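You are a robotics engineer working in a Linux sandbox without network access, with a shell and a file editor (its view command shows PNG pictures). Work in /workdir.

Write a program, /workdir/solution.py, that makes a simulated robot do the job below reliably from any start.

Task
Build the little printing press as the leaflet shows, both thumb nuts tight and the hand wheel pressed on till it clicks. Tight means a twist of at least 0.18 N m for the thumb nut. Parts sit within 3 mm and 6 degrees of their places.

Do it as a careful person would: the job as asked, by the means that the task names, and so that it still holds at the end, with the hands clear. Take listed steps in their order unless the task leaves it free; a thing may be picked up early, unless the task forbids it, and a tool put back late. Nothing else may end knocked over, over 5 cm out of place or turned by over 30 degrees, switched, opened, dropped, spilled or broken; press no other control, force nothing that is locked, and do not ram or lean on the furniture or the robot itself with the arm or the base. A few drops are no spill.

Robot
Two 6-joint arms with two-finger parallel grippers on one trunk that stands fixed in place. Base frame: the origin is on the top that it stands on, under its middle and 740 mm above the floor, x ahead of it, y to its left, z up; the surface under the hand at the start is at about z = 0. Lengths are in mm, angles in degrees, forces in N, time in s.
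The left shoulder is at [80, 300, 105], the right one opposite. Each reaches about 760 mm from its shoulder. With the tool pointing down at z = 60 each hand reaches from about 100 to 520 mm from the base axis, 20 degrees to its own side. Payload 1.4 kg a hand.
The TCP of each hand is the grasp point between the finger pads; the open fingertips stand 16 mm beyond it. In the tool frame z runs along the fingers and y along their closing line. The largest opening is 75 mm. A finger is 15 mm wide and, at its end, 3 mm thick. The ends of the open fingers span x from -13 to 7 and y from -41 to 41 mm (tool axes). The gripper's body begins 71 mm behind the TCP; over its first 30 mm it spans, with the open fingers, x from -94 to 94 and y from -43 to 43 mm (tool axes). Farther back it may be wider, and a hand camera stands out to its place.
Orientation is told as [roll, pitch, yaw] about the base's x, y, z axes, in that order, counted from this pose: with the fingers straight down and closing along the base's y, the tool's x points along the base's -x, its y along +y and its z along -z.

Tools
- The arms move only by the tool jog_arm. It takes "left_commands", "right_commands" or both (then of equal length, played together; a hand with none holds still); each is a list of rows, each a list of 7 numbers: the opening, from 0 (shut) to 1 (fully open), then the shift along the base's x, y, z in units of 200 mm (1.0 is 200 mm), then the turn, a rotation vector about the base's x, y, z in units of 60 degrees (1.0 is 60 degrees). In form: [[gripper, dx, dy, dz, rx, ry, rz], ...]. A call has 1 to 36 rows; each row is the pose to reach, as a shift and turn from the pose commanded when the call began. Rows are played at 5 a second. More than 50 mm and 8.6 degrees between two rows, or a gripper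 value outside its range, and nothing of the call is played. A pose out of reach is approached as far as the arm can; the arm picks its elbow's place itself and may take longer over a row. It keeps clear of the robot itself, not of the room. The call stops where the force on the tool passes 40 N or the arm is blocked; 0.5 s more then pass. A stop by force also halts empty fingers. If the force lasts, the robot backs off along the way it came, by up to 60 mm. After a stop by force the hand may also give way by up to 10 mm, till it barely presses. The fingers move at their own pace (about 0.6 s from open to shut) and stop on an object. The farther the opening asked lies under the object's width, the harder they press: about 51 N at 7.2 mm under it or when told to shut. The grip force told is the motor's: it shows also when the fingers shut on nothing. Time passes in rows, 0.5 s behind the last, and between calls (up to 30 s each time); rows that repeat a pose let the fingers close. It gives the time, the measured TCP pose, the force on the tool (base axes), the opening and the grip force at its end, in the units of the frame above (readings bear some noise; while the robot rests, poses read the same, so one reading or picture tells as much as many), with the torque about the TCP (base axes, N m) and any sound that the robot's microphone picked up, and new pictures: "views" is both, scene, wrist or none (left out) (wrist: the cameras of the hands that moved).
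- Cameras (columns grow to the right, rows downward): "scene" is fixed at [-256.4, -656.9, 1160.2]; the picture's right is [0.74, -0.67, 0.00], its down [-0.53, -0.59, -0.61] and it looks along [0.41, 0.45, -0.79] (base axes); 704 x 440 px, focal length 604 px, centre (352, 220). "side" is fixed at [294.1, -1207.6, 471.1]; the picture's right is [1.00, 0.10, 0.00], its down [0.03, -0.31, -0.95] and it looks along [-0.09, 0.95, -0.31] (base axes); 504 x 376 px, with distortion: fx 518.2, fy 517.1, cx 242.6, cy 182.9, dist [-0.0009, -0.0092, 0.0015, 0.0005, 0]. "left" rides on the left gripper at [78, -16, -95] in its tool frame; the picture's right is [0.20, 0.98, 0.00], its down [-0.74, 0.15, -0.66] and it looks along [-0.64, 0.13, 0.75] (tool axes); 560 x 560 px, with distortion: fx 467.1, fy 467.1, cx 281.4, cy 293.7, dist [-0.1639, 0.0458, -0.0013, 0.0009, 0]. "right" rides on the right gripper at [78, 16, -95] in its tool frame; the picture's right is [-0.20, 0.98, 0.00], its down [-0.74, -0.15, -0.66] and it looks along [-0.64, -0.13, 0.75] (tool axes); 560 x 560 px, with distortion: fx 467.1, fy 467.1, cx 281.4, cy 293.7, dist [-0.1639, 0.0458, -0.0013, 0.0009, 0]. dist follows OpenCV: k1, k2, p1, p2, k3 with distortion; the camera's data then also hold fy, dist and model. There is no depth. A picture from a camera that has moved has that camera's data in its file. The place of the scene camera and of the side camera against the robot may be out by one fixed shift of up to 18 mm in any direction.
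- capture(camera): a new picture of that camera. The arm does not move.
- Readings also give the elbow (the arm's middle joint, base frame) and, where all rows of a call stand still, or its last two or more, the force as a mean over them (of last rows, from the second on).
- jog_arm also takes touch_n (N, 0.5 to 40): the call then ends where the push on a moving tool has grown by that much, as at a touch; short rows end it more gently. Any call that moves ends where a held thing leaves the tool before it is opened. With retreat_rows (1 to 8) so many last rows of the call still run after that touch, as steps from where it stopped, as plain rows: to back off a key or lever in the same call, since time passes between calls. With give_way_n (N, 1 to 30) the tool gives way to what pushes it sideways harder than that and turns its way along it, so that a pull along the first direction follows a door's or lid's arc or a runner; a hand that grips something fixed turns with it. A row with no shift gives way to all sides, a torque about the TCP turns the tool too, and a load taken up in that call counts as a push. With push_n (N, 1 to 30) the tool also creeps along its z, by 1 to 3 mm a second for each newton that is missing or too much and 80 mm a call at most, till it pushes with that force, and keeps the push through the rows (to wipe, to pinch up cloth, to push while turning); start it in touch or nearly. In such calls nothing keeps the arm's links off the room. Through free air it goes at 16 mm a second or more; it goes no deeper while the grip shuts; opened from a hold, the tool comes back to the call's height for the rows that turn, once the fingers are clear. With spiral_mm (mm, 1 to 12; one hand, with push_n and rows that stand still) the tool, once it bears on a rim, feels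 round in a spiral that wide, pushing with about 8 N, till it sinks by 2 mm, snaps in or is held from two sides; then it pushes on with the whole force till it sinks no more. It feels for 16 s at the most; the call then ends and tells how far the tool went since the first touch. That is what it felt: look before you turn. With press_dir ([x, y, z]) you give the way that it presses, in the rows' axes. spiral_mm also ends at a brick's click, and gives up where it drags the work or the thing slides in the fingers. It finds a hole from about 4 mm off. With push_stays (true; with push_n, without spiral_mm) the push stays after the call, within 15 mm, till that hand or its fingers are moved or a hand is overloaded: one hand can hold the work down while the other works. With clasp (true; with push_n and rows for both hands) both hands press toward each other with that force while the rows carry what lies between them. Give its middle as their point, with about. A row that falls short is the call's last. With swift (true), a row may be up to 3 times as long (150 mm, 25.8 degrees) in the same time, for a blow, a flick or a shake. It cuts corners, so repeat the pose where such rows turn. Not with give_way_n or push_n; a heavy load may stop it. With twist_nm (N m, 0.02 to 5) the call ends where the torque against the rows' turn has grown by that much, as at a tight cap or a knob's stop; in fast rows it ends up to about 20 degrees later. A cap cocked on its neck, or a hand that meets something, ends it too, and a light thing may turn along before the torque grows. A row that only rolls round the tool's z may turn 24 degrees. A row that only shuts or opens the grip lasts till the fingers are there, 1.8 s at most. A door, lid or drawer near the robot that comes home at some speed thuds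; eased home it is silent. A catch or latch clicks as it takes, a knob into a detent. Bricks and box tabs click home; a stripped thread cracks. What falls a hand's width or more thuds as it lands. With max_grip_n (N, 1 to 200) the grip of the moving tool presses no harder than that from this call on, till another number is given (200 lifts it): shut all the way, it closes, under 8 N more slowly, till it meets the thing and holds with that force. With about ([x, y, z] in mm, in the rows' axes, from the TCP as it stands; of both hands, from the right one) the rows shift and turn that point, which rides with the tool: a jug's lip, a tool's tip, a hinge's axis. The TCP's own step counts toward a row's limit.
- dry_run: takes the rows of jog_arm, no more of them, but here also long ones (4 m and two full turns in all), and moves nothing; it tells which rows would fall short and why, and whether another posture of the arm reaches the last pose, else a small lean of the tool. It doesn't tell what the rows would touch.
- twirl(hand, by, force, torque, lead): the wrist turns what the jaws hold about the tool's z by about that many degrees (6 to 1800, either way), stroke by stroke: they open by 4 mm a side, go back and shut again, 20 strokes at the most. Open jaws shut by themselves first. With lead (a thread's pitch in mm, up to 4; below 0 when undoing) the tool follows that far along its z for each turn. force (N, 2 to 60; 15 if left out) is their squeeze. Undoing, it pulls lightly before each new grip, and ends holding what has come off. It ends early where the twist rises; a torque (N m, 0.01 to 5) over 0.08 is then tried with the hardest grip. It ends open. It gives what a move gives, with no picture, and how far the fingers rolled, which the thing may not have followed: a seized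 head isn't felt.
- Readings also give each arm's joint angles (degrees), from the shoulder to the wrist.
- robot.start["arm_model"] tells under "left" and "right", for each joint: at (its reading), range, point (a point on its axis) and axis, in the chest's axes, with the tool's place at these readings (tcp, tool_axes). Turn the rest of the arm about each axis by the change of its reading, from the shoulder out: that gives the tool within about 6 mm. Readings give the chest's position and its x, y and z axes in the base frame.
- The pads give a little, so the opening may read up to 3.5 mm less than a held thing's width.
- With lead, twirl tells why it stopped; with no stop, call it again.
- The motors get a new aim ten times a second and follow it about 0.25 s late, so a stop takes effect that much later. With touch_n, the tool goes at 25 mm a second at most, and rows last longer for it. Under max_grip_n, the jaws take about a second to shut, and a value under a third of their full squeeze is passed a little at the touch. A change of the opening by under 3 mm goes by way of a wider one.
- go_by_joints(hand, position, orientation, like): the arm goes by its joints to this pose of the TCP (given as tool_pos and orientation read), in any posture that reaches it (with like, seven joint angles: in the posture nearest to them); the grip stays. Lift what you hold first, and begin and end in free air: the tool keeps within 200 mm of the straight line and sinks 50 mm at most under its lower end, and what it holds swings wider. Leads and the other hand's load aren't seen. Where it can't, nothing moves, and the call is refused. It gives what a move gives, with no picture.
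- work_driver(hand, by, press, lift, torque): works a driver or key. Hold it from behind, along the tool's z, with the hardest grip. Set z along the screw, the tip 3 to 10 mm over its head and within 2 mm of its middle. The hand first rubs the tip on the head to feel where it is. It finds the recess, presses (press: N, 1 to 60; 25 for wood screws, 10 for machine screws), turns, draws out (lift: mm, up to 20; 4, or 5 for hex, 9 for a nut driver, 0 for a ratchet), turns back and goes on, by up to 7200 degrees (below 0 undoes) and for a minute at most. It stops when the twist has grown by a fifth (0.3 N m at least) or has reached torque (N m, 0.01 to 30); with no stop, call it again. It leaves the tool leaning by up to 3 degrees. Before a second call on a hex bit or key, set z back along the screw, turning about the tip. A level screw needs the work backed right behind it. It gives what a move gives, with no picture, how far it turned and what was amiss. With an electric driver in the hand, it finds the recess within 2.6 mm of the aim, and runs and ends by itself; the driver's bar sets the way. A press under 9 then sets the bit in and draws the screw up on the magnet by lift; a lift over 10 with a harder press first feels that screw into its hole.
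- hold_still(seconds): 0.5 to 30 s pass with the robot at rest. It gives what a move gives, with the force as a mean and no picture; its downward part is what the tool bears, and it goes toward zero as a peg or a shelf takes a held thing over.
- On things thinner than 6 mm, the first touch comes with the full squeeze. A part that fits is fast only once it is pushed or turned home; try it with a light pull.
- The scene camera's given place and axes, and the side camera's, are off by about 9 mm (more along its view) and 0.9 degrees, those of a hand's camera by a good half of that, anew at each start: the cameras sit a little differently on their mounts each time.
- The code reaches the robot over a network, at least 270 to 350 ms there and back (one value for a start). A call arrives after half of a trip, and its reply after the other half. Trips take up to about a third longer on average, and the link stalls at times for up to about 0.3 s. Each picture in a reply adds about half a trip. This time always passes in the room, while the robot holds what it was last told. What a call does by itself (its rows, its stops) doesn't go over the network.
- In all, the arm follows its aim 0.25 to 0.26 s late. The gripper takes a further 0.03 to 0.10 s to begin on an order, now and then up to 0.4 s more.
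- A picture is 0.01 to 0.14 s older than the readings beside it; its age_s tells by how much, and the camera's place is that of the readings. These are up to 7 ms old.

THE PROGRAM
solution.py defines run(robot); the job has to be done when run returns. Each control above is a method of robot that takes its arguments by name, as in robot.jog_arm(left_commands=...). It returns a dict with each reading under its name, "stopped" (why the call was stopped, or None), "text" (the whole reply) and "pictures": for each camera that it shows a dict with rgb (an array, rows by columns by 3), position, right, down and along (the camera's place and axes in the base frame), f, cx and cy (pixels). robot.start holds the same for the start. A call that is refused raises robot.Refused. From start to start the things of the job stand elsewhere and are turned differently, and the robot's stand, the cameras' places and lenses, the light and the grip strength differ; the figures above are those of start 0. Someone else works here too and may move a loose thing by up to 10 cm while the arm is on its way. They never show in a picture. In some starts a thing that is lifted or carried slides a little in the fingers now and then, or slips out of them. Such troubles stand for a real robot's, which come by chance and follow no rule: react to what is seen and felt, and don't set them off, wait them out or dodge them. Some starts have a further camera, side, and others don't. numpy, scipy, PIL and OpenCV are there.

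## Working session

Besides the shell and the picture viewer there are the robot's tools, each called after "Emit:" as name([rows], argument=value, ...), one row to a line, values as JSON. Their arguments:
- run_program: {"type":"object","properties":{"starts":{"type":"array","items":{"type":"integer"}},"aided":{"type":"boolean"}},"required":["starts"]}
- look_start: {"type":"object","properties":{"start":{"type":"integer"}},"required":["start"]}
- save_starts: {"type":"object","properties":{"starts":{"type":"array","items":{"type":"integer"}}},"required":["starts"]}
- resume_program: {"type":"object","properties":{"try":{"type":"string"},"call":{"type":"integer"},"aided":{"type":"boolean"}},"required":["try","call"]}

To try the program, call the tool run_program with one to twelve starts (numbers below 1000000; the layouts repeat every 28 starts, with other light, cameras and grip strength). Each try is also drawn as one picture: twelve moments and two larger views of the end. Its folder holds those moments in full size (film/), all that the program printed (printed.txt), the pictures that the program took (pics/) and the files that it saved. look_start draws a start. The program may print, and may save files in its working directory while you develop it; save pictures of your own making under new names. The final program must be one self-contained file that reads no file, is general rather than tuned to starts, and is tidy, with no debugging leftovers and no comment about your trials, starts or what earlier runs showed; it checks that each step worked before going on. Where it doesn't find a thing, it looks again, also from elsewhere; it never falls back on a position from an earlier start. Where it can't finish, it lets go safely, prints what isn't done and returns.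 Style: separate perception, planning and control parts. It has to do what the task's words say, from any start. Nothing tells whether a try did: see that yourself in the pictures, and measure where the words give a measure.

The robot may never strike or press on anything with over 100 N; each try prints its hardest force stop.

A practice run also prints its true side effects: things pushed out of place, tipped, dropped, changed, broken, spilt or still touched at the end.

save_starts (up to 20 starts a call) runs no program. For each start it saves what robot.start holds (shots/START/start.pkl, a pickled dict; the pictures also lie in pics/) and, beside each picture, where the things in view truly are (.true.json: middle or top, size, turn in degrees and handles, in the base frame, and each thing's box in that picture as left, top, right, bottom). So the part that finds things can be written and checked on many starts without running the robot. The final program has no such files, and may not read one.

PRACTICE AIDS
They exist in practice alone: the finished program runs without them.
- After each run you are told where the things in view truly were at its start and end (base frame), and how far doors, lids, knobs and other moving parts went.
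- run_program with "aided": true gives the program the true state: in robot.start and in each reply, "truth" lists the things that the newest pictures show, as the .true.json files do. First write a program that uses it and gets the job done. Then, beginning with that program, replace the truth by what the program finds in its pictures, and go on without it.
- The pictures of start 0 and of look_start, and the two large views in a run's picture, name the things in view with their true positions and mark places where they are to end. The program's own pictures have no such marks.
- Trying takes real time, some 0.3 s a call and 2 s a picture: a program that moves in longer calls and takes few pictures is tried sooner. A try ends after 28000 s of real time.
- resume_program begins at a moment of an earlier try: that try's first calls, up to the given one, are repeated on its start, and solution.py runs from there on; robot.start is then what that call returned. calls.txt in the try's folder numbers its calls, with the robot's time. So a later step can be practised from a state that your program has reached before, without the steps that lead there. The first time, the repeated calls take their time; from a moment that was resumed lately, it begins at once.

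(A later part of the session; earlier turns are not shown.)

```bash
cd /workdir && cut -c1-200 runs/019_start1/dev.txt | sed 's/  */ /g' | grep -v "frame 0.[5-9]\|CK\|pregrasp 0.[5-9]" | head -150
```

```text
[53 25/141s] brass bearing True [-0.3 1.9 -0.3 0.7]
[53 25/141s] plan ['l tcp[356. 35. 27.] lean15 w19 q[-41. 25. 95. 62. -14. -91.] g[-0. 4. 21.]', 'l tcp[283. 125. 51.] lean15 w19 q[-37. -3. 123. 53. 13. 51.] g[-0. 4. 21.]']
[60 26/156s] closed 18.5 19 [ 0.23 0. 0.35 -0.21 -0.16 -0.06]
[62 26/161s] in hand 0.79 238 [ 0.48 -0.08 -0.16 -0.11 -0.14 -0.17] 18.5
[62 26/161s] plan ['l tcp[283. 124. 51.] lean15 w19 q[-37. -2. 123. 53. 13. 51.] g[ 0. 3. 21.]']
[65 27/181s] in hand 0.79 238 [-0.02 0.07 0.17 -0.03 0.18 -0.23] 18.5
[69 27/189s] in hand 0.81 238 [ 0.01 0.01 0.05 0.04 0.03 -0.09] 18.5
[72 28/197s] tap [-0. -0. 0.] [-0.48 -0.1 0. ] -7.22
[73 28/204s] release 15.0 (18.36792195232757, array([-0.96, -0.03, 0. ]))
[76 28/211s] SEATED [ 0. -0.8 0.4]
[81 31/224s] brass bearing True [-0.8 0.5 -0.5 0.9]
[81 31/224s] plan ['r tcp[502. 12. 27.] lean23 w19 q[40. 49. 57. 48. 6. 19.] g[-0. 5. 21.]', 'r tcp[191. 121. 51.] lean22 w19 q[77. 27. 86. 39. -7. -8.] g[-0. 5. 21.]']
[91 31/243s] closed 18.4 19 [ 0.11 0.26 -0.62 0.06 -0.05 -0.06]
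[93 32/248s] in hand 0.82 231 [-0.42 -0.23 -0.4 0.42 0.28 0.05] 18.4
[93 32/248s] plan ['r tcp[191. 120. 50.] lean23 w19 q[77. 27. 87. 39. -7. -8.] g[ 0. 5. 20.]']
[95 33/258s] in hand 0.86 242 [ 2.47 -0.18 3.32 -0.19 1.52 0.05] 18.4
[101 33/269s] in hand 0.87 242 [-0.22 -0.07 0.38 0.03 0.15 -0.1 ] 18.4
[106 34/281s] tap [-0. -0. 0.] [ 0.04 -0.37 0. ] -1.3
[111 35/294s] tap [-0. 0.45 0. ] [0.04 0.04 0. ] -2.44
[117 35/307s] tap [-0.6 0.45 0. ] [-0.86 0.27 0. ] -10.19
[118 35/313s] release 12.0 (13.133611240448005, array([-1.06, 1.03, 0. ]))
[121 35/322s] SEATED [ 0. -0.2 0.4]
[126 38/337s] steel roller True [ 1.7 1.9 -0.8 0.3]
[126 43/343s] plan ['l tcp[297. 298. 30.] lean7 w32 q[ 10. -8. 133. 56. -7. -83.] g[-2. 0. 9.]', 'l tcp[140. -98. 25.] lean8 w32 q[-80. 31. 86. 57. 3. 7.] g[-2. 0. 9.]', 'r tcp[ 140.
[133 44/361s] closed 31.1 32 [ 0.26 -0.77 -0.61 0.07 -0.07 -0.06]
[135 44/366s] in hand 0.64 162 [-1.19 -0.01 -1.62 0.11 1.1 -0.26] 31.1
[135 45/367s] plan ['l tcp[296. 270. 29.] lean9 w32 q[ -3. -6. 132. 48. 0. -6.] g[-4. 0. 7.]', 'l tcp[296. 270. 28.] lean23 w32 q[ -4. -20. 144. 36. -1. -7.] g[-4. 0. 6.]', 'l tcp[233.
[137 46/378s] in hand 0.63 167 [ 0.01 0. -0.03 0.02 0.14 -0.02] 31.1
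[150 51/415s] plan ['l tcp[297. 264. 29.] lean1 w32 q[ -4. 1. 126. 54. 1. -8.] g[ 1. 0. -9.]', 'l tcp[141. -99. 25.] lean0 w32 q[-85. 33. 84. 65. 2. 62.] g[ 1. 0. -9.]', 'r tcp[ 137.
[157 52/432s] closed 31.3 32 [ 0.11 -0.06 -0.11 -0.14 0.02 -0.19]
[159 52/437s] in hand 0.57 166 [-0.26 0.16 -0.77 -0.32 0.13 -0.19] 31.3
[159 55/440s] plan ['l tcp[141. -99. 24.] lean0 w32 q[-85. 33. 84. 65. 2. 62.] g[ 2. -0. -8.]', 'r tcp[ 137. -102. 24.] lean15 w32 q[ 79. -13. 137. 41. 9. 49.] g[-4. 0. 8.]', 'r tcp[2
[162 56/455s] in hand 0.63 167 [-0.09 -0.1 -0.29 -0. 0.84 -0.08] 31.3
[178 59/487s] plan ['l tcp[145. -96. 24.] lean15 w32 q[-79. 27. 92. 57. 16. 67.] g[ 9. 0. -8.]', 'l tcp[229. 126. 55.] lean21 w32 q[-37. -22. 140. 44. 4. -40.] g[ 9. 0. -8.]']
[188 61/509s] closed 31.0 32 [ 0.01 -0.24 -0.65 0.04 0.12 0.41]
[190 61/512s] in hand 0.63 159 [-0.45 -0.03 -1.38 0.12 0.25 0.3 ] 31.0
[190 61/512s] plan ['l tcp[228. 125. 54.] lean21 w32 q[-37. -22. 140. 44. 4. -41.] g[ 9. -0. -7.]']
[193 62/531s] in hand 0.65 165 [ 0.42 -0.15 -0.87 -0.11 1.08 -0.1 ] 31.0
[199 63/540s] in hand 0.68 167 [ 1.24 0. 3.41 -0.23 2.03 -0.34] 31.0
[203 63/550s] in hand 0.68 75 [ 0.28 0.04 -0.46 -0.03 0.19 -0.05] 31.0
[208 64/563s] tap [-0. -0. 0.] [-0.2 0.29 0. ] -5.05
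[209 64/565s] release 14.0 (15.843069173441485, array([-0.25, 0.25, 0. ]))
[212 64/570s] SEATED [-1. -0. 0.]
[218 67/590s] bed True [ 4.4 2.7 -3.6 5.2]
[218 67/590s] plan ['l tcp[444. 441. 36.] lean4 w12 q[ 26. 36. 77. 66. 2. -14.] g[ 2. 89. 24.]', 'l tcp[231. 34. 87.] lean8 w12 q[-54. 7. 105. 66. -4. -55.] g[ 2. 89. 24.]']
[226 67/604s] closed 11.9 12 [-0.79 0.41 -0.12 0.28 -0.23 -0.26]
[228 68/609s] in hand 0.66 153 [ 1.86 0.76 1.36 -0.43 -3.25 -0.28] 11.6
[228 68/610s] plan ['l tcp[233. 34. 89.] lean4 w12 q[-52. 9. 102. 68. -1. -53.] g[-0. 90. 26.]']
[230 69/620s] in hand 0.68 156 [ 3.11 -0.48 -2.35 0.03 -0.36 -0.31] 11.6
[235 69/628s] in hand 0.71 151 [ 0.26 -0.13 -0.49 0.02 0.34 0.03] 11.6
[238 70/636s] tap [-0. -0. 0.] [0.07 0.13 0. ] -6.16
[239 70/639s] release 0.0 (1.0218388998065535, array([-0.78, -0.04, 0. ]))
[242 70/651s] SEATED [ 0. -2. 0.]
[247 72/664s] felt pad True [2.1 1.1 0.6 2.7]
[247 79/671s] plan ['l tcp[400. 354. 27.] lean38 w56 q[ 15. -5. 138. 12. 6. 11.] g[ 0. 45. -9.]', 'l tcp[239. 168. 82.] lean38 w56 q[-17. -26. 136. 60. 37. 68.] g[ 0. 45. -9.]']
[255 80/692s] closed 54.7 56 [ 0.21 0.46 -0.22 0.08 -0.08 0.05]
[257 80/697s] in hand 0.89 121 [-0.95 -0.25 -0.65 0.46 0.13 0.07] 54.7
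[257 80/697s] plan ['l tcp[239. 169. 81.] lean38 w56 q[-17. -26. 137. 59. 37. 68.] g[ 0. 46. -8.]']
[259 81/711s] in hand 0.89 121 [ 0.08 -0.03 -0.03 -0.08 -0. 0.06] 54.7
[261 82/715s] in hand 0.88 120 [ 0.08 0.04 -0.13 0.06 0. -0.06] 54.7
[267 82/730s] release 6.0 (8.557577615832386, array([-0.6 , 0.52, 0. ]))
[270 82/737s] SEATED [-2. 1. 0.]
[275 84/755s] black roller True [-2.1 2.1 -0.3 0.2]
[275 87/758s] plan ['r tcp[ 297. -102. 30.] lean8 w32 q[ 49. 9. 115. 46. -7. -40.] g[ 2. 0. -9.]', 'r tcp[234. 121. 98.] lean17 w32 q[68. 28. 76. 55. -0. 72.] g[ 2. 0. -9.]']
[290 87/779s] closed 30.9 32 [ 0.06 0.42 -0.04 -0.11 0.01 -0.1 ]
[292 88/783s] in hand 0.81 161 [ 0.13 0.07 -1. -0.07 0.74 -0.07] 30.9
[292 88/783s] plan ['r tcp[235. 121. 97.] lean17 w32 q[68. 27. 77. 54. 0. 73.] g[ 2. -0. -8.]']
[294 89/793s] in hand 0.82 158 [ 0.03 -0.03 -0.21 -0.11 0.15 0.05] 30.9
[300 89/801s] in hand 0.81 158 [-0.03 0.01 0.03 -0.07 -0. 0.02] 30.9
[304 89/808s] release 0.0 (0.3000541698449126, array([-0.15, 0.27, 0. ]))
[307 89/817s] SEATED [ 1.1 -3.8 0. ]
[312 92/832s] white bearing True [-2.2 2.7 -0.3 0.3]
[312 93/833s] plan ['l tcp[ 241. -141. 47.] lean22 w19 q[-68. 31. 82. 46. 2. -2.] g[-0. 6. 42.]', 'l tcp[283. 127. 125.] lean23 w19 q[-32. -9. 112. 67. 20. 55.] g[-0. 6. 42.]']
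[321 94/855s] closed 18.2 19 [ 0.91 -1.16 0.88 -0.02 -0.1 -0.11]
[323 95/864s] in hand 0.78 257 [ 1.75 -0.22 -0.11 0.11 -0.25 -0.15] 18.2
[323 95/864s] plan ['l tcp[283. 125. 126.] lean22 w19 q[-33. -9. 112. 67. 20. 54.] g[ 0. 4. 42.]']
[325 96/872s] in hand 0.78 257 [ 0.06 -0. 0.12 0.05 0.21 0.04] 18.2
[329 96/884s] in hand 0.78 258 [-0.07 0.07 0.14 -0.09 0.05 -0.05] 18.2
[334 97/892s] tap [-0. -0. 0.] [-0.08 0. 0. ] -6.54
[335 97/897s] release 0.0 (-0.42816300127054774, array([-0.36, -0.12, 0. ]))
[338 97/907s] SEATED [-0. 0.2 -0.5]
[344 101/931s] white bearing True [-2.3 -0.4 0.1 0.8]
[344 101/932s] plan ['r tcp[ 564. -256. 48.] lean23 w19 q[ 5. 40. 67. 54. -19. -46.] g[-0. 6. 42.]', 'r tcp[191. 119. 125.] lean22 w19 q[77. 26. 71. 56. -7. -8.] g[-0. 6. 42.]']
[354 102/944s] closed 18.1 19 [-0.02 0.72 -0.08 0.15 0.15 0.24]
[356 102/949s] in hand 0.79 251 [ 1.19 0.31 1.08 0.02 0.53 -0.12] 17.6
[356 102/950s] plan ['r tcp[191. 120. 127.] lean23 w19 q[77. 26. 72. 55. -7. -8.] g[-0. 6. 43.]']
[359 103/964s] in hand 0.75 252 [-0.11 -0.09 0.08 0.05 0.03 0.1 ] 17.6
[365 104/973s] in hand 0.79 252 [-0.04 -0.08 -0.06 0.05 -0. -0.05] 17.6
[369 104/981s] tap [-0. -0. 0.] [ 0.2 -0.41 0. ] -1.14
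[372 105/990s] tap [-0.15 0.45 0. ] [-0.14 -0.09 0. ] -9.22
[373 105/1000s] release 0.0 (-0.4231640107424255, array([ 0.11, -0.92, 0. ]))
[376 105/1006s] SEATED [ 0. -0.2 -0.5]
[381 107/1024s] bridge True [-2.6 1.1 0.2 0.1]
[381 108/1025s] plan ['r tcp[ 475. -240. 31.] lean30 w26 q[ -7. 32. 95. 54. -31. 83.] g[ 6. 0. 16.]', 'r tcp[231. 124. 140.] lean30 w26 q[ 88. 38. 58. 79. 28. -88.] g[ 6. 0. 16.]']
[391 109/1045s] closed 25.2 26 [-0.07 -1.15 -0.31 -0.1 -0.08 -0.04]
[393 109/1050s] in hand 0.77 185 [ 1.7 0.23 0.98 -0.03 -0.04 0.01] 25.2
[393 109/1050s] plan ['r tcp[229. 124. 140.] lean30 w26 q[ 89. 39. 58. 79. 28. -88.] g[ 8. -0. 16.]']
[397 111/1081s] in hand 0.81 185 [-0.01 0. -0.43 -0.14 1.02 0.02] 25.2
[403 111/1089s] in hand 0.8 185 [ 0.01 -0.05 -0.19 0.01 0.18 0.02] 25.2
[409 112/1103s] tap [-0. -0. 0.] [ 0.18 -0.85 0. ] -6.6
[410 112/1105s] release 4.0 (4.635119623378245, array([ 0.12, -1.52, 0. ]))
[413 112/1110s] SEATED [ 0. -1. 0.]
```

```bash
cd /workdir && ls -la . src tmp | head -120 && wc -l src/*.py && cat build.py solution.py
```

```text
.:
total 44
drwxr-xr-x  8 agent agent 4096 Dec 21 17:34 .
drwxr-xr-x 22 root  root  4096 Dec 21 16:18 ..
-rw-r--r--  1 agent agent  237 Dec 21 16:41 build.py
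drwxr-xr-x  2 agent agent 4096 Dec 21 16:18 pics
drwxr-xr-x 23 agent agent 4096 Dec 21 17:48 runs
drwxr-xr-x 30 agent agent 4096 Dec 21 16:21 shots
-rw-r--r--  1 agent agent  718 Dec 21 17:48 solution.py
drwxr-xr-x  2 agent agent 4096 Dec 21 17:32 src
drwxr-xr-x  3 agent agent 4096 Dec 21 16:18 start0
drwxr-xr-x  3 agent agent 4096 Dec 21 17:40 tmp

src:
total 124
drwxr-xr-x 2 agent agent  4096 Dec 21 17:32 .
drwxr-xr-x 8 agent agent  4096 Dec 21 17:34 ..
-rw-r--r-- 1 agent agent  2974 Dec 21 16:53 p00_geometry.py
-rw-r--r-- 1 agent agent  3314 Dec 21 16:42 p10_kinematics.py
-rw-r--r-- 1 agent agent  5384 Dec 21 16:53 p15_shapes.py
-rw-r--r-- 1 agent agent  9589 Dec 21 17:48 p16_parts.py
-rw-r--r-- 1 agent agent  8252 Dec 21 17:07 p20_camera.py
-rw-r--r-- 1 agent agent  7359 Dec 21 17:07 p30_calibration.py
-rw-r--r-- 1 agent agent  6638 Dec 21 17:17 p40_fitting.py
-rw-r--r-- 1 agent agent  1480 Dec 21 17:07 p50_scene.py
-rw-r--r-- 1 agent agent  9255 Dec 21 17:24 p60_clearance.py
-rw-r--r-- 1 agent agent 14070 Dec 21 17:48 p65_grasps.py
-rw-r--r-- 1 agent agent  6799 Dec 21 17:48 p70_arm.py
-rw-r--r-- 1 agent agent  5182 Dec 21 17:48 p80_eyes.py
-rw-r--r-- 1 agent agent  7349 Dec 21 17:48 p85_hands.py
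-rw-r--r-- 1 agent agent  1988 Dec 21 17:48 p90_builder.py

tmp:
total 420408
drwxr-xr-x 3 agent agent     4096 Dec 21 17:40 .
drwxr-xr-x 8 agent agent     4096 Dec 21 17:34 ..
-rw-r--r-- 1 agent agent 35178106 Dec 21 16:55 P_006_start1.pkl
-rw-r--r-- 1 agent agent 54012202 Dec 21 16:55 P_007_start13.pkl
-rw-r--r-- 1 agent agent 72845920 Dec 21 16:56 P_011_start0.pkl
-rw-r--r-- 1 agent agent 72845920 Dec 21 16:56 P_011_start10.pkl
-rw-r--r-- 1 agent agent 72845920 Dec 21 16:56 P_011_start20.pkl
-rw-r--r-- 1 agent agent 72844975 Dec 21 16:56 P_011_start34.pkl
-rw-r--r-- 1 agent agent    74467 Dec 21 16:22 T.pkl
drwxr-xr-x 2 agent agent     4096 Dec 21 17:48 __pycache__
-rw-r--r-- 1 agent agent   767253 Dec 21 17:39 a.png
-rw-r--r-- 1 agent agent  2147153 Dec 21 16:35 b.png
-rw-r--r-- 1 agent agent     1447 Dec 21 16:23 base.py
-rw-r--r-- 1 agent agent     2399 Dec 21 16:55 c1.py
-rw-r--r-- 1 agent agent      773 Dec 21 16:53 c2.py
-rw-r--r-- 1 agent agent      718 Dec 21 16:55 c3.py
-rw-r--r-- 1 agent agent 27416367 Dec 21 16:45 cal.pkl
-rw-r--r-- 1 agent agent     1161 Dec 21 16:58 d_fing.py
-rw-r--r-- 1 agent agent     1192 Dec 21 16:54 d_frame.py
-rw-r--r-- 1 agent agent      886 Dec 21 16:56 d_frame2.py
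-rw-r--r-- 1 agent agent     4308 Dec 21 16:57 d_parts.py
-rw-r--r-- 1 agent agent     4198 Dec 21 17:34 dev.py
-rw-r--r-- 1 agent agent     3157 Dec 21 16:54 dims.py
-rw-r--r-- 1 agent agent     4618 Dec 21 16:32 ex.py
-rw-r--r-- 1 agent agent     1106 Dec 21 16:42 ex2.py
-rw-r--r-- 1 agent agent     1177 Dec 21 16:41 g1.py
-rw-r--r-- 1 agent agent     2848 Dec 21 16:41 g2.py
-rw-r--r-- 1 agent agent     1331 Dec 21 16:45 g3.py
-rw-r--r-- 1 agent agent     2446 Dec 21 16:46 g4.py
-rw-r--r-- 1 agent agent     1050 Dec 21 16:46 g5.py
-rw-r--r-- 1 agent agent      313 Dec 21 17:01 h1.py
-rw-r--r-- 1 agent agent      518 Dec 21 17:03 h2.py
-rw-r--r-- 1 agent agent     1236 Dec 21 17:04 h3.py
-rw-r--r-- 1 agent agent      686 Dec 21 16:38 hand.py
-rw-r--r-- 1 agent agent     2483 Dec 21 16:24 kin.py
-rw-r--r-- 1 agent agent      571 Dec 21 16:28 leaf.py
-rw-r--r-- 1 agent agent  2248385 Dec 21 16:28 leaf0.png
-rw-r--r-- 1 agent agent  2246036 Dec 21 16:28 leaf1.png
-rw-r--r-- 1 agent agent  2101886 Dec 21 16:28 leaf2.png
-rw-r--r-- 1 agent agent    89659 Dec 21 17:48 lib.py
-rw-r--r-- 1 agent agent     2416 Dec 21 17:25 mock.py
-rw-r--r-- 1 agent agent      891 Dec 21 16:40 rect.py
-rw-r--r-- 1 agent agent  1360115 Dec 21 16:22 s0.png
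-rw-r--r-- 1 agent agent      657 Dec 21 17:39 s1.py
-rw-r--r-- 1 agent agent     1059 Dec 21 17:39 s2.py
-rw-r--r-- 1 agent agent      642 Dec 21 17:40 s3.py
-rw-r--r-- 1 agent agent  2460141 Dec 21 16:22 scenes0.png
-rw-r--r-- 1 agent agent  2415307 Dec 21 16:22 scenes12.png
-rw-r--r-- 1 agent agent  2407372 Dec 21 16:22 scenes18.png
-rw-r--r-- 1 agent agent  1654633 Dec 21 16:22 scenes24.png
-rw-r--r-- 1 agent agent  2289701 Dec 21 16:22 scenes6.png
-rw-r--r-- 1 agent agent      904 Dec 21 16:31 show.py
-rw-r--r-- 1 agent agent      857 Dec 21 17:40 sol_build.py
-rw-r--r-- 1 agent agent     1141 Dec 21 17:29 t1.py
-rw-r--r-- 1 agent agent      831 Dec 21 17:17 t2.py
-rw-r--r-- 1 agent agent      862 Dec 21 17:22 t3.py
-rw-r--r-- 1 agent agent      759 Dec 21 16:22 tab.py
-rw-r--r-- 1 agent agent     1908 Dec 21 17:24 tru.py
-rw-r--r-- 1 agent agent      346 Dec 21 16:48 v1.py
-rw-r--r-- 1 agent agent      286 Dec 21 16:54 v2.py
-rw-r--r-- 1 agent agent      732 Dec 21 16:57 v3.py
-rw-r--r-- 1 agent agent      712 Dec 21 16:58 v4.py
-rw-r--r-- 1 agent agent      739 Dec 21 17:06 v5.py
-rw-r--r-- 1 agent agent      394 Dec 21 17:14 v6.py
-rw-r--r-- 1 agent agent      760 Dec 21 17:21 v7.py
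-rw-r--r-- 1 agent agent      538 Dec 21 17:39 v8.py
-rw-r--r-- 1 agent agent     1243 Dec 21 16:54 vz.py
  110 src/p00_geometry.py
   75 src/p10_kinematics.py
   98 src/p15_shapes.py
  186 src/p16_parts.py
  171 src/p20_camera.py
  156 src/p30_calibration.py
  122 src/p40_fitting.py
   45 src/p50_scene.py
  188 src/p60_clearance.py
  284 src/p65_grasps.py
  152 src/p70_arm.py
  105 src/p80_eyes.py
  161 src/p85_hands.py
   38 src/p90_builder.py
 1891 total
import glob,sys
parts=[open(f).read().strip('\n') for f in sorted(glob.glob('/workdir/src/p*.py'))]
txt='\n\n\n'.join(parts)+'\n'
open('/workdir/tmp/lib.py','w').write(txt)
if len(sys.argv)>1: open('/workdir/solution.py','w').write(txt)
import sys; sys.path.insert(0,'/workdir/tmp')
from dev import *
def run(robot):
    R=begin(robot)
    try:
        b=Builder(R); b.survey(); seeded(b); checkpoint(b,'survey')
        b.locate(b.scene.frame,b.arms[0],3)
        for kind in (BRASS,STEEL,BED,PAD,BLACK,WHITE,BRIDGE):
            for i,seat in enumerate(kind.seats):
                th=[t for t in b.scene.things if t.kind is kind and t.seat is None][0]
                ok=relocate(b,th); say(th.kind.name,ok,err(b,th))
                tb=b.table(kind,seat); h=b.bring(th,tb); b.set_in(Fitting(b,h),tb); say('SEATED',seat_err(b,th))
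                checkpoint(b,kind.name.split()[0]+str(i))
    except Exception: say(traceback.format_exc())
    finish()
```

```bash
cd /workdir && cat src/p00*.py src/p10*.py src/p15*.py
```

```text
"""Builds the little printing press with a two-armed robot.

The file has three parts. PERCEPTION places each hand camera against the grid of
the work board and fits solid models of the parts to the pictures. PLANNING
chooses grasps, viewpoints and paths. CONTROL moves the arms and carries out the
leaflet's steps, checking each one. Lengths are in mm; poses are 4 x 4 matrices.
"""
import itertools
from dataclasses import dataclass, field
from functools import cached_property, lru_cache

import cv2
import numpy as np
from scipy import ndimage
from scipy.spatial import ConvexHull
from scipy.spatial.transform import Rotation

# =============================================================================
# Geometry
# =============================================================================

X, Y, Z = np.eye(3)


def unit(v):
    v = np.asarray(v, float)
    return v / np.maximum(np.linalg.norm(v, axis=-1, keepdims=True), 1e-12)


def exp_so3(v):
    return cv2.Rodrigues(np.asarray(v, float))[0]


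def log_so3(r):
    return Rotation.from_matrix(r).as_rotvec()


def nearest_rotation(m):
    u, _, vt = np.linalg.svd(m)
    return u @ vt


def pose(position=(0, 0, 0), rotation=None):
    t = np.eye(4)
    t[:3, 3] = position
    if rotation is not None:
        t[:3, :3] = rotation
    return t


def shift(x=0.0, y=0.0, z=0.0):
    return pose((x, y, z))


def turn(axis, degrees):
    return pose(rotation=exp_so3(unit(axis) * np.radians(degrees)))


def twist(v):
    """The pose made of a shift v[:3] and a rotation vector v[3:] (radians)."""
    return pose(v[:3], exp_so3(v[3:]))


def inverse(t):
    return pose(-t[:3, :3].T @ t[:3, 3], t[:3, :3].T)


def apply(t, points):
    return np.asarray(points, float) @ t[:3, :3].T + t[:3, 3]


def difference(a, b):
    """Shift and rotation vector (radians) that lead from pose a to pose b."""
    return np.r_[b[:3, 3] - a[:3, 3], log_so3(b[:3, :3] @ a[:3, :3].T)]


def displaced(t, d):
    """Pose t shifted by d[:3] and turned about its own origin by d[3:]."""
    return pose(t[:3, 3] + d[:3], exp_so3(d[3:]) @ t[:3, :3])


def gap(a, b):
    """Distance (mm) and angle (degrees) between two poses."""
    d = difference(a, b)
    return float(np.linalg.norm(d[:3])), float(np.degrees(np.linalg.norm(d[3:])))


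def between(a, b, u):
    return displaced(a, difference(a, b) * u)


def angle_between(a, b):
    return float(np.degrees(np.arccos(np.clip(unit(a) @ unit(b), -1, 1))))


def swing(a, b):
    """The smallest rotation that takes direction a to direction b."""
    a, b = unit(a), unit(b)
    axis = np.cross(a, b)
    if np.linalg.norm(axis) < 1e-9:
        return np.eye(3) if a @ b > 0 else exp_so3(np.pi * unit(np.cross(a, X if abs(a[0]) < 0.9 else Y)))
    return exp_so3(unit(axis) * np.arccos(np.clip(a @ b, -1, 1)))


def heading(t):
    return float(np.degrees(np.arctan2(t[1, 0], t[0, 0])))


def wrap(angle, period=360.0):
    return (angle + period / 2) % period - period / 2
# =============================================================================
# Kinematics
# =============================================================================

SIDES = {"left": 1, "right": -1}
LINKS = np.array([[0, 0, 0], [20, 0, 0], [0, 0, 264], [-60, 0, 245], [0, 0, 74], [0, 0, 0]], float)
JOINT_AXES = np.array([Z, Y, Y, Y, X, Z])
JOINT_LIMITS = np.radians([[-140, -88, 2, -88, -88, -118], [140, 118, 175, 88, 88, 118]])
TCP_OFFSET = np.array([44.0, 0.0, 166.3])
LINK_MASSES = [(1, 1.5, (0, 0, 130)), (2, 1.0, (-54, 0, 122)), (3, 0.5, (0, 0, 55)), (4, 0.4, (0, 0, 35)),
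               (5, 0.8, (10, 0, 75))]
TOOL_DOWN = np.diag([-1.0, 1.0, -1.0])
MAX_OPENING = 75.0


def arm_base(hand):
    return np.array([59.9, 300.0 * SIDES[hand], 105.0])


def link_poses(hand, q):
    t, poses = pose(arm_base(hand)), []
    for link, axis, angle in zip(LINKS, JOINT_AXES, q):
        t = t @ pose(link, exp_so3(axis * angle))
        poses.append(t)
    return poses


def forward(hand, q):
    return link_poses(hand, q)[-1] @ pose(TCP_OFFSET)


def backward(hand, tool):
    """Joint angles (elbow up) for one tool pose or many; NaN where the arm is too short."""
    r = tool[..., :3, :3]
    wrist = tool[..., :3, 3] - r @ TCP_OFFSET - arm_base(hand)
    swivel = np.arctan2(wrist[..., 1], wrist[..., 0])
    c, s = np.cos(swivel)[..., None], np.sin(swivel)[..., None]
    ahead, aside = c * r[..., 0, :] + s * r[..., 1, :], c * r[..., 1, :] - s * r[..., 0, :]
    pitch = (np.arctan2(ahead[..., 2], r[..., 2, 2]) + 0.5) % (2 * np.pi) - 0.5
    out = np.hypot(wrist[..., 0], wrist[..., 1]) - LINKS[1, 0] - LINKS[4, 2] * np.sin(pitch)
    up = wrist[..., 2] - LINKS[4, 2] * np.cos(pitch)
    upper, lower = LINKS[2, 2], np.linalg.norm(LINKS[3])
    cosine = (out ** 2 + up ** 2 - upper ** 2 - lower ** 2) / (2 * upper * lower)
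    bend = np.arccos(np.where(np.abs(cosine) < 1, cosine, np.nan))
    shoulder = np.arctan2(out, up) - np.arctan2(lower * np.sin(bend), upper + lower * np.cos(bend))
    elbow = bend + np.arctan2(-LINKS[3, 0], LINKS[3, 2])
    return np.stack([swivel, shoulder, elbow, pitch - shoulder - elbow,
                     -np.arcsin(np.clip(aside[..., 2], -1, 1)), np.arctan2(aside[..., 0], aside[..., 1])], -1)


def joint_margin(q):
    """Degrees left to the nearest joint limit; a nearly straight elbow counts as one."""
    margin = np.degrees(np.minimum(q - JOINT_LIMITS[0], JOINT_LIMITS[1] - q))
    margin[..., 2] = np.minimum(margin[..., 2], (np.degrees(q[..., 2]) - 22) / 2)
    return np.nan_to_num(margin.min(-1), nan=-99.0)


def gravity_torques(links):
    torques = np.zeros(6)
    for link, mass, centre in LINK_MASSES:
        point = apply(links[link], centre)
        for j in range(1, link + 1):
            lever, axis = (point - links[j][:3, 3]) / 1000, links[j][:3, :3] @ JOINT_AXES[j]
            torques[j] += 9.81 * mass * (lever[0] * axis[1] - lever[1] * axis[0])
    return torques


def read_pose(reply, hand):
    turned = Rotation.from_euler("xyz", reply[hand + "_orientation"], degrees=True).as_matrix()
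    return pose(reply[hand + "_tool_pos"], turned @ TOOL_DOWN)


def camera_mount(start, hand):
    """The nominal pose of a hand's camera in its tool frame."""
    return inverse(read_pose(start, hand)) @ Picture(start["pictures"][hand]).pose
# =============================================================================
# Solid models
# =============================================================================

class Solid:
    """A convex piece with its face planes and its edges, each with the normals of its two faces."""

    def __init__(self, corners, bevel=0.0, paint=None):
        self.corners, self.bevel, self.paint = np.asarray(corners, float), bevel, paint
        hull = ConvexHull(self.corners)
        _, first, face = np.unique(hull.equations.round(4) + 0.0, axis=0, return_index=True, return_inverse=True)
        self.planes, face = hull.equations[first], face.ravel()
        self.triangles = self.corners[hull.simplices]
        self.edges = [(*self.corners[np.delete(simplex, k)], self.planes[face[i], :3], self.planes[face[j], :3])
                      for i, simplex in enumerate(hull.simplices) for k, j in enumerate(hull.neighbors[i])
                      if face[i] < face[j]]

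    def moved(self, t):
        return Solid(apply(t, self.corners), self.bevel, self.paint)


def box(x, y, z, bevel=0.0, paint=None):
    """A box from its ranges; a single number stands for the range from its negative to itself."""
    return Solid(list(itertools.product(*[r if np.ndim(r) else (-r, r) for r in (x, y, z)])), bevel, paint)


def prism(axis, section, span, bevel=0.0, paint=None):
    """A convex section, given in the two other axes, drawn out along axis 0, 1 or 2."""
    return Solid([np.insert(np.array(p, float), axis, s) for p in section for s in span], bevel, paint)


def circle(radius, centre=(0, 0), sides=32, phase=0.0):
    angles = np.radians(phase) + np.arange(sides) * 2 * np.pi / sides
    return np.c_[np.cos(angles), np.sin(angles)] * radius + centre


def cylinder(axis, radius, span, centre=(0, 0), bevel=0.0, paint=None):
    return prism(axis, circle(radius, centre, 32 if radius > 8 else 16), span, bevel, paint)


def rim(axis, radius, level, facing, centre=(0, 0)):
    """The edges of a round hole in a face that looks along (facing = 1) or against an axis."""
    ring = [np.insert(p, axis, level) for p in circle(radius, centre, 16)]
    normal = np.eye(3)[axis] * facing
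    return [(a, b, normal, normal) for a, b in zip(ring, ring[1:] + ring[:1])]


class Shape:
    """A union of convex solids, with points along its edges for fitting and on its skin for clearance."""

    def __init__(self, solids, rims=(), step=1.5, grain=5.0):
        self.solids, self.grain = solids, grain
        self.planes = np.vstack([s.planes for s in solids])
        self.first_plane = np.cumsum([0] + [len(s.planes) for s in solids[:-1]])
        self.corners = np.vstack([s.corners for s in solids])
        self.low, self.high = self.corners.min(0), self.corners.max(0)
        rows = []
        for k, edges, bevel in [(k, s.edges, s.bevel) for k, s in enumerate(solids)] + [(-1, rims, 0.0)]:
            for a, b, n1, n2 in edges:
                count = max(1, round(np.linalg.norm(b - a) / step))
                points = a + np.outer((np.arange(count) + 0.5) / count, b - a)
                rows.append(np.c_[points, np.tile(np.r_[unit(b - a), n1, n2, bevel, k], (count, 1))])
        rows = np.vstack(rows)
        owner = rows[:, 13].astype(int)
        others = np.where(owner[:, None] == np.arange(len(solids)), np.inf, self.distances(rows[:, :3]))
        rows = rows[(others.min(1) > 0.05) | (owner < 0)]
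        self.points, self.tangent, self.n1, self.n2 = np.split(rows[:, :12], 4, axis=1)
        self.bevel, self.owner = rows[:, 12], rows[:, 13].astype(int)
        self.crease = ((self.n1 * self.n2).sum(1) < 0.85) | (self.owner < 0)

    @cached_property
    def skin(self):
        """The corners, and points about one grain apart on all faces."""
        points = [self.corners]
        for a, b, c in np.vstack([s.triangles for s in self.solids]):
            n = int(max(np.linalg.norm([b - a, c - a, c - b], axis=1)) / self.grain * 1.5) + 1
            i, j = np.triu_indices(n + 1)
            points.append(a + np.outer(i / n, b - a) + np.outer(1 - j / n, c - a))
        points = np.vstack(points)
        points = points[self.distances(points).min(1) > -0.5]
        outward = -np.linalg.norm((points - (self.low + self.high) / 2) / (self.high - self.low), axis=1)
        points = points[np.argsort(outward, kind="stable")]
        return points[np.sort(np.unique(np.floor(points / self.grain), axis=0, return_index=True)[1])]

    def distances(self, points):
        """For each point and solid: how far outside it lies at least (below 0 inside)."""
        return np.maximum.reduceat(points @ self.planes[:, :3].T + self.planes[:, 3], self.first_plane, axis=1)

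    def first_hit(self, eye, points, swell=0.0):
        """For rays from the eye to the points: the share of the way at which each solid is met (or inf)."""
        toward = (points - eye) @ self.planes[:, :3].T
        at = (swell - self.planes[:, 3] - self.planes[:, :3] @ eye) / np.where(np.abs(toward) < 1e-9, 1e-9, toward)
        enter = np.maximum.reduceat(np.where(toward <= -1e-9, at, 0.0), self.first_plane, axis=1)
        leave = np.minimum.reduceat(np.where(toward > -1e-9, at, np.inf), self.first_plane, axis=1)
        return np.where(enter < leave, enter, np.inf)

    def hides(self, eye, points, swell):
        return self.first_hit(eye, points, swell).min(1) < 1
```

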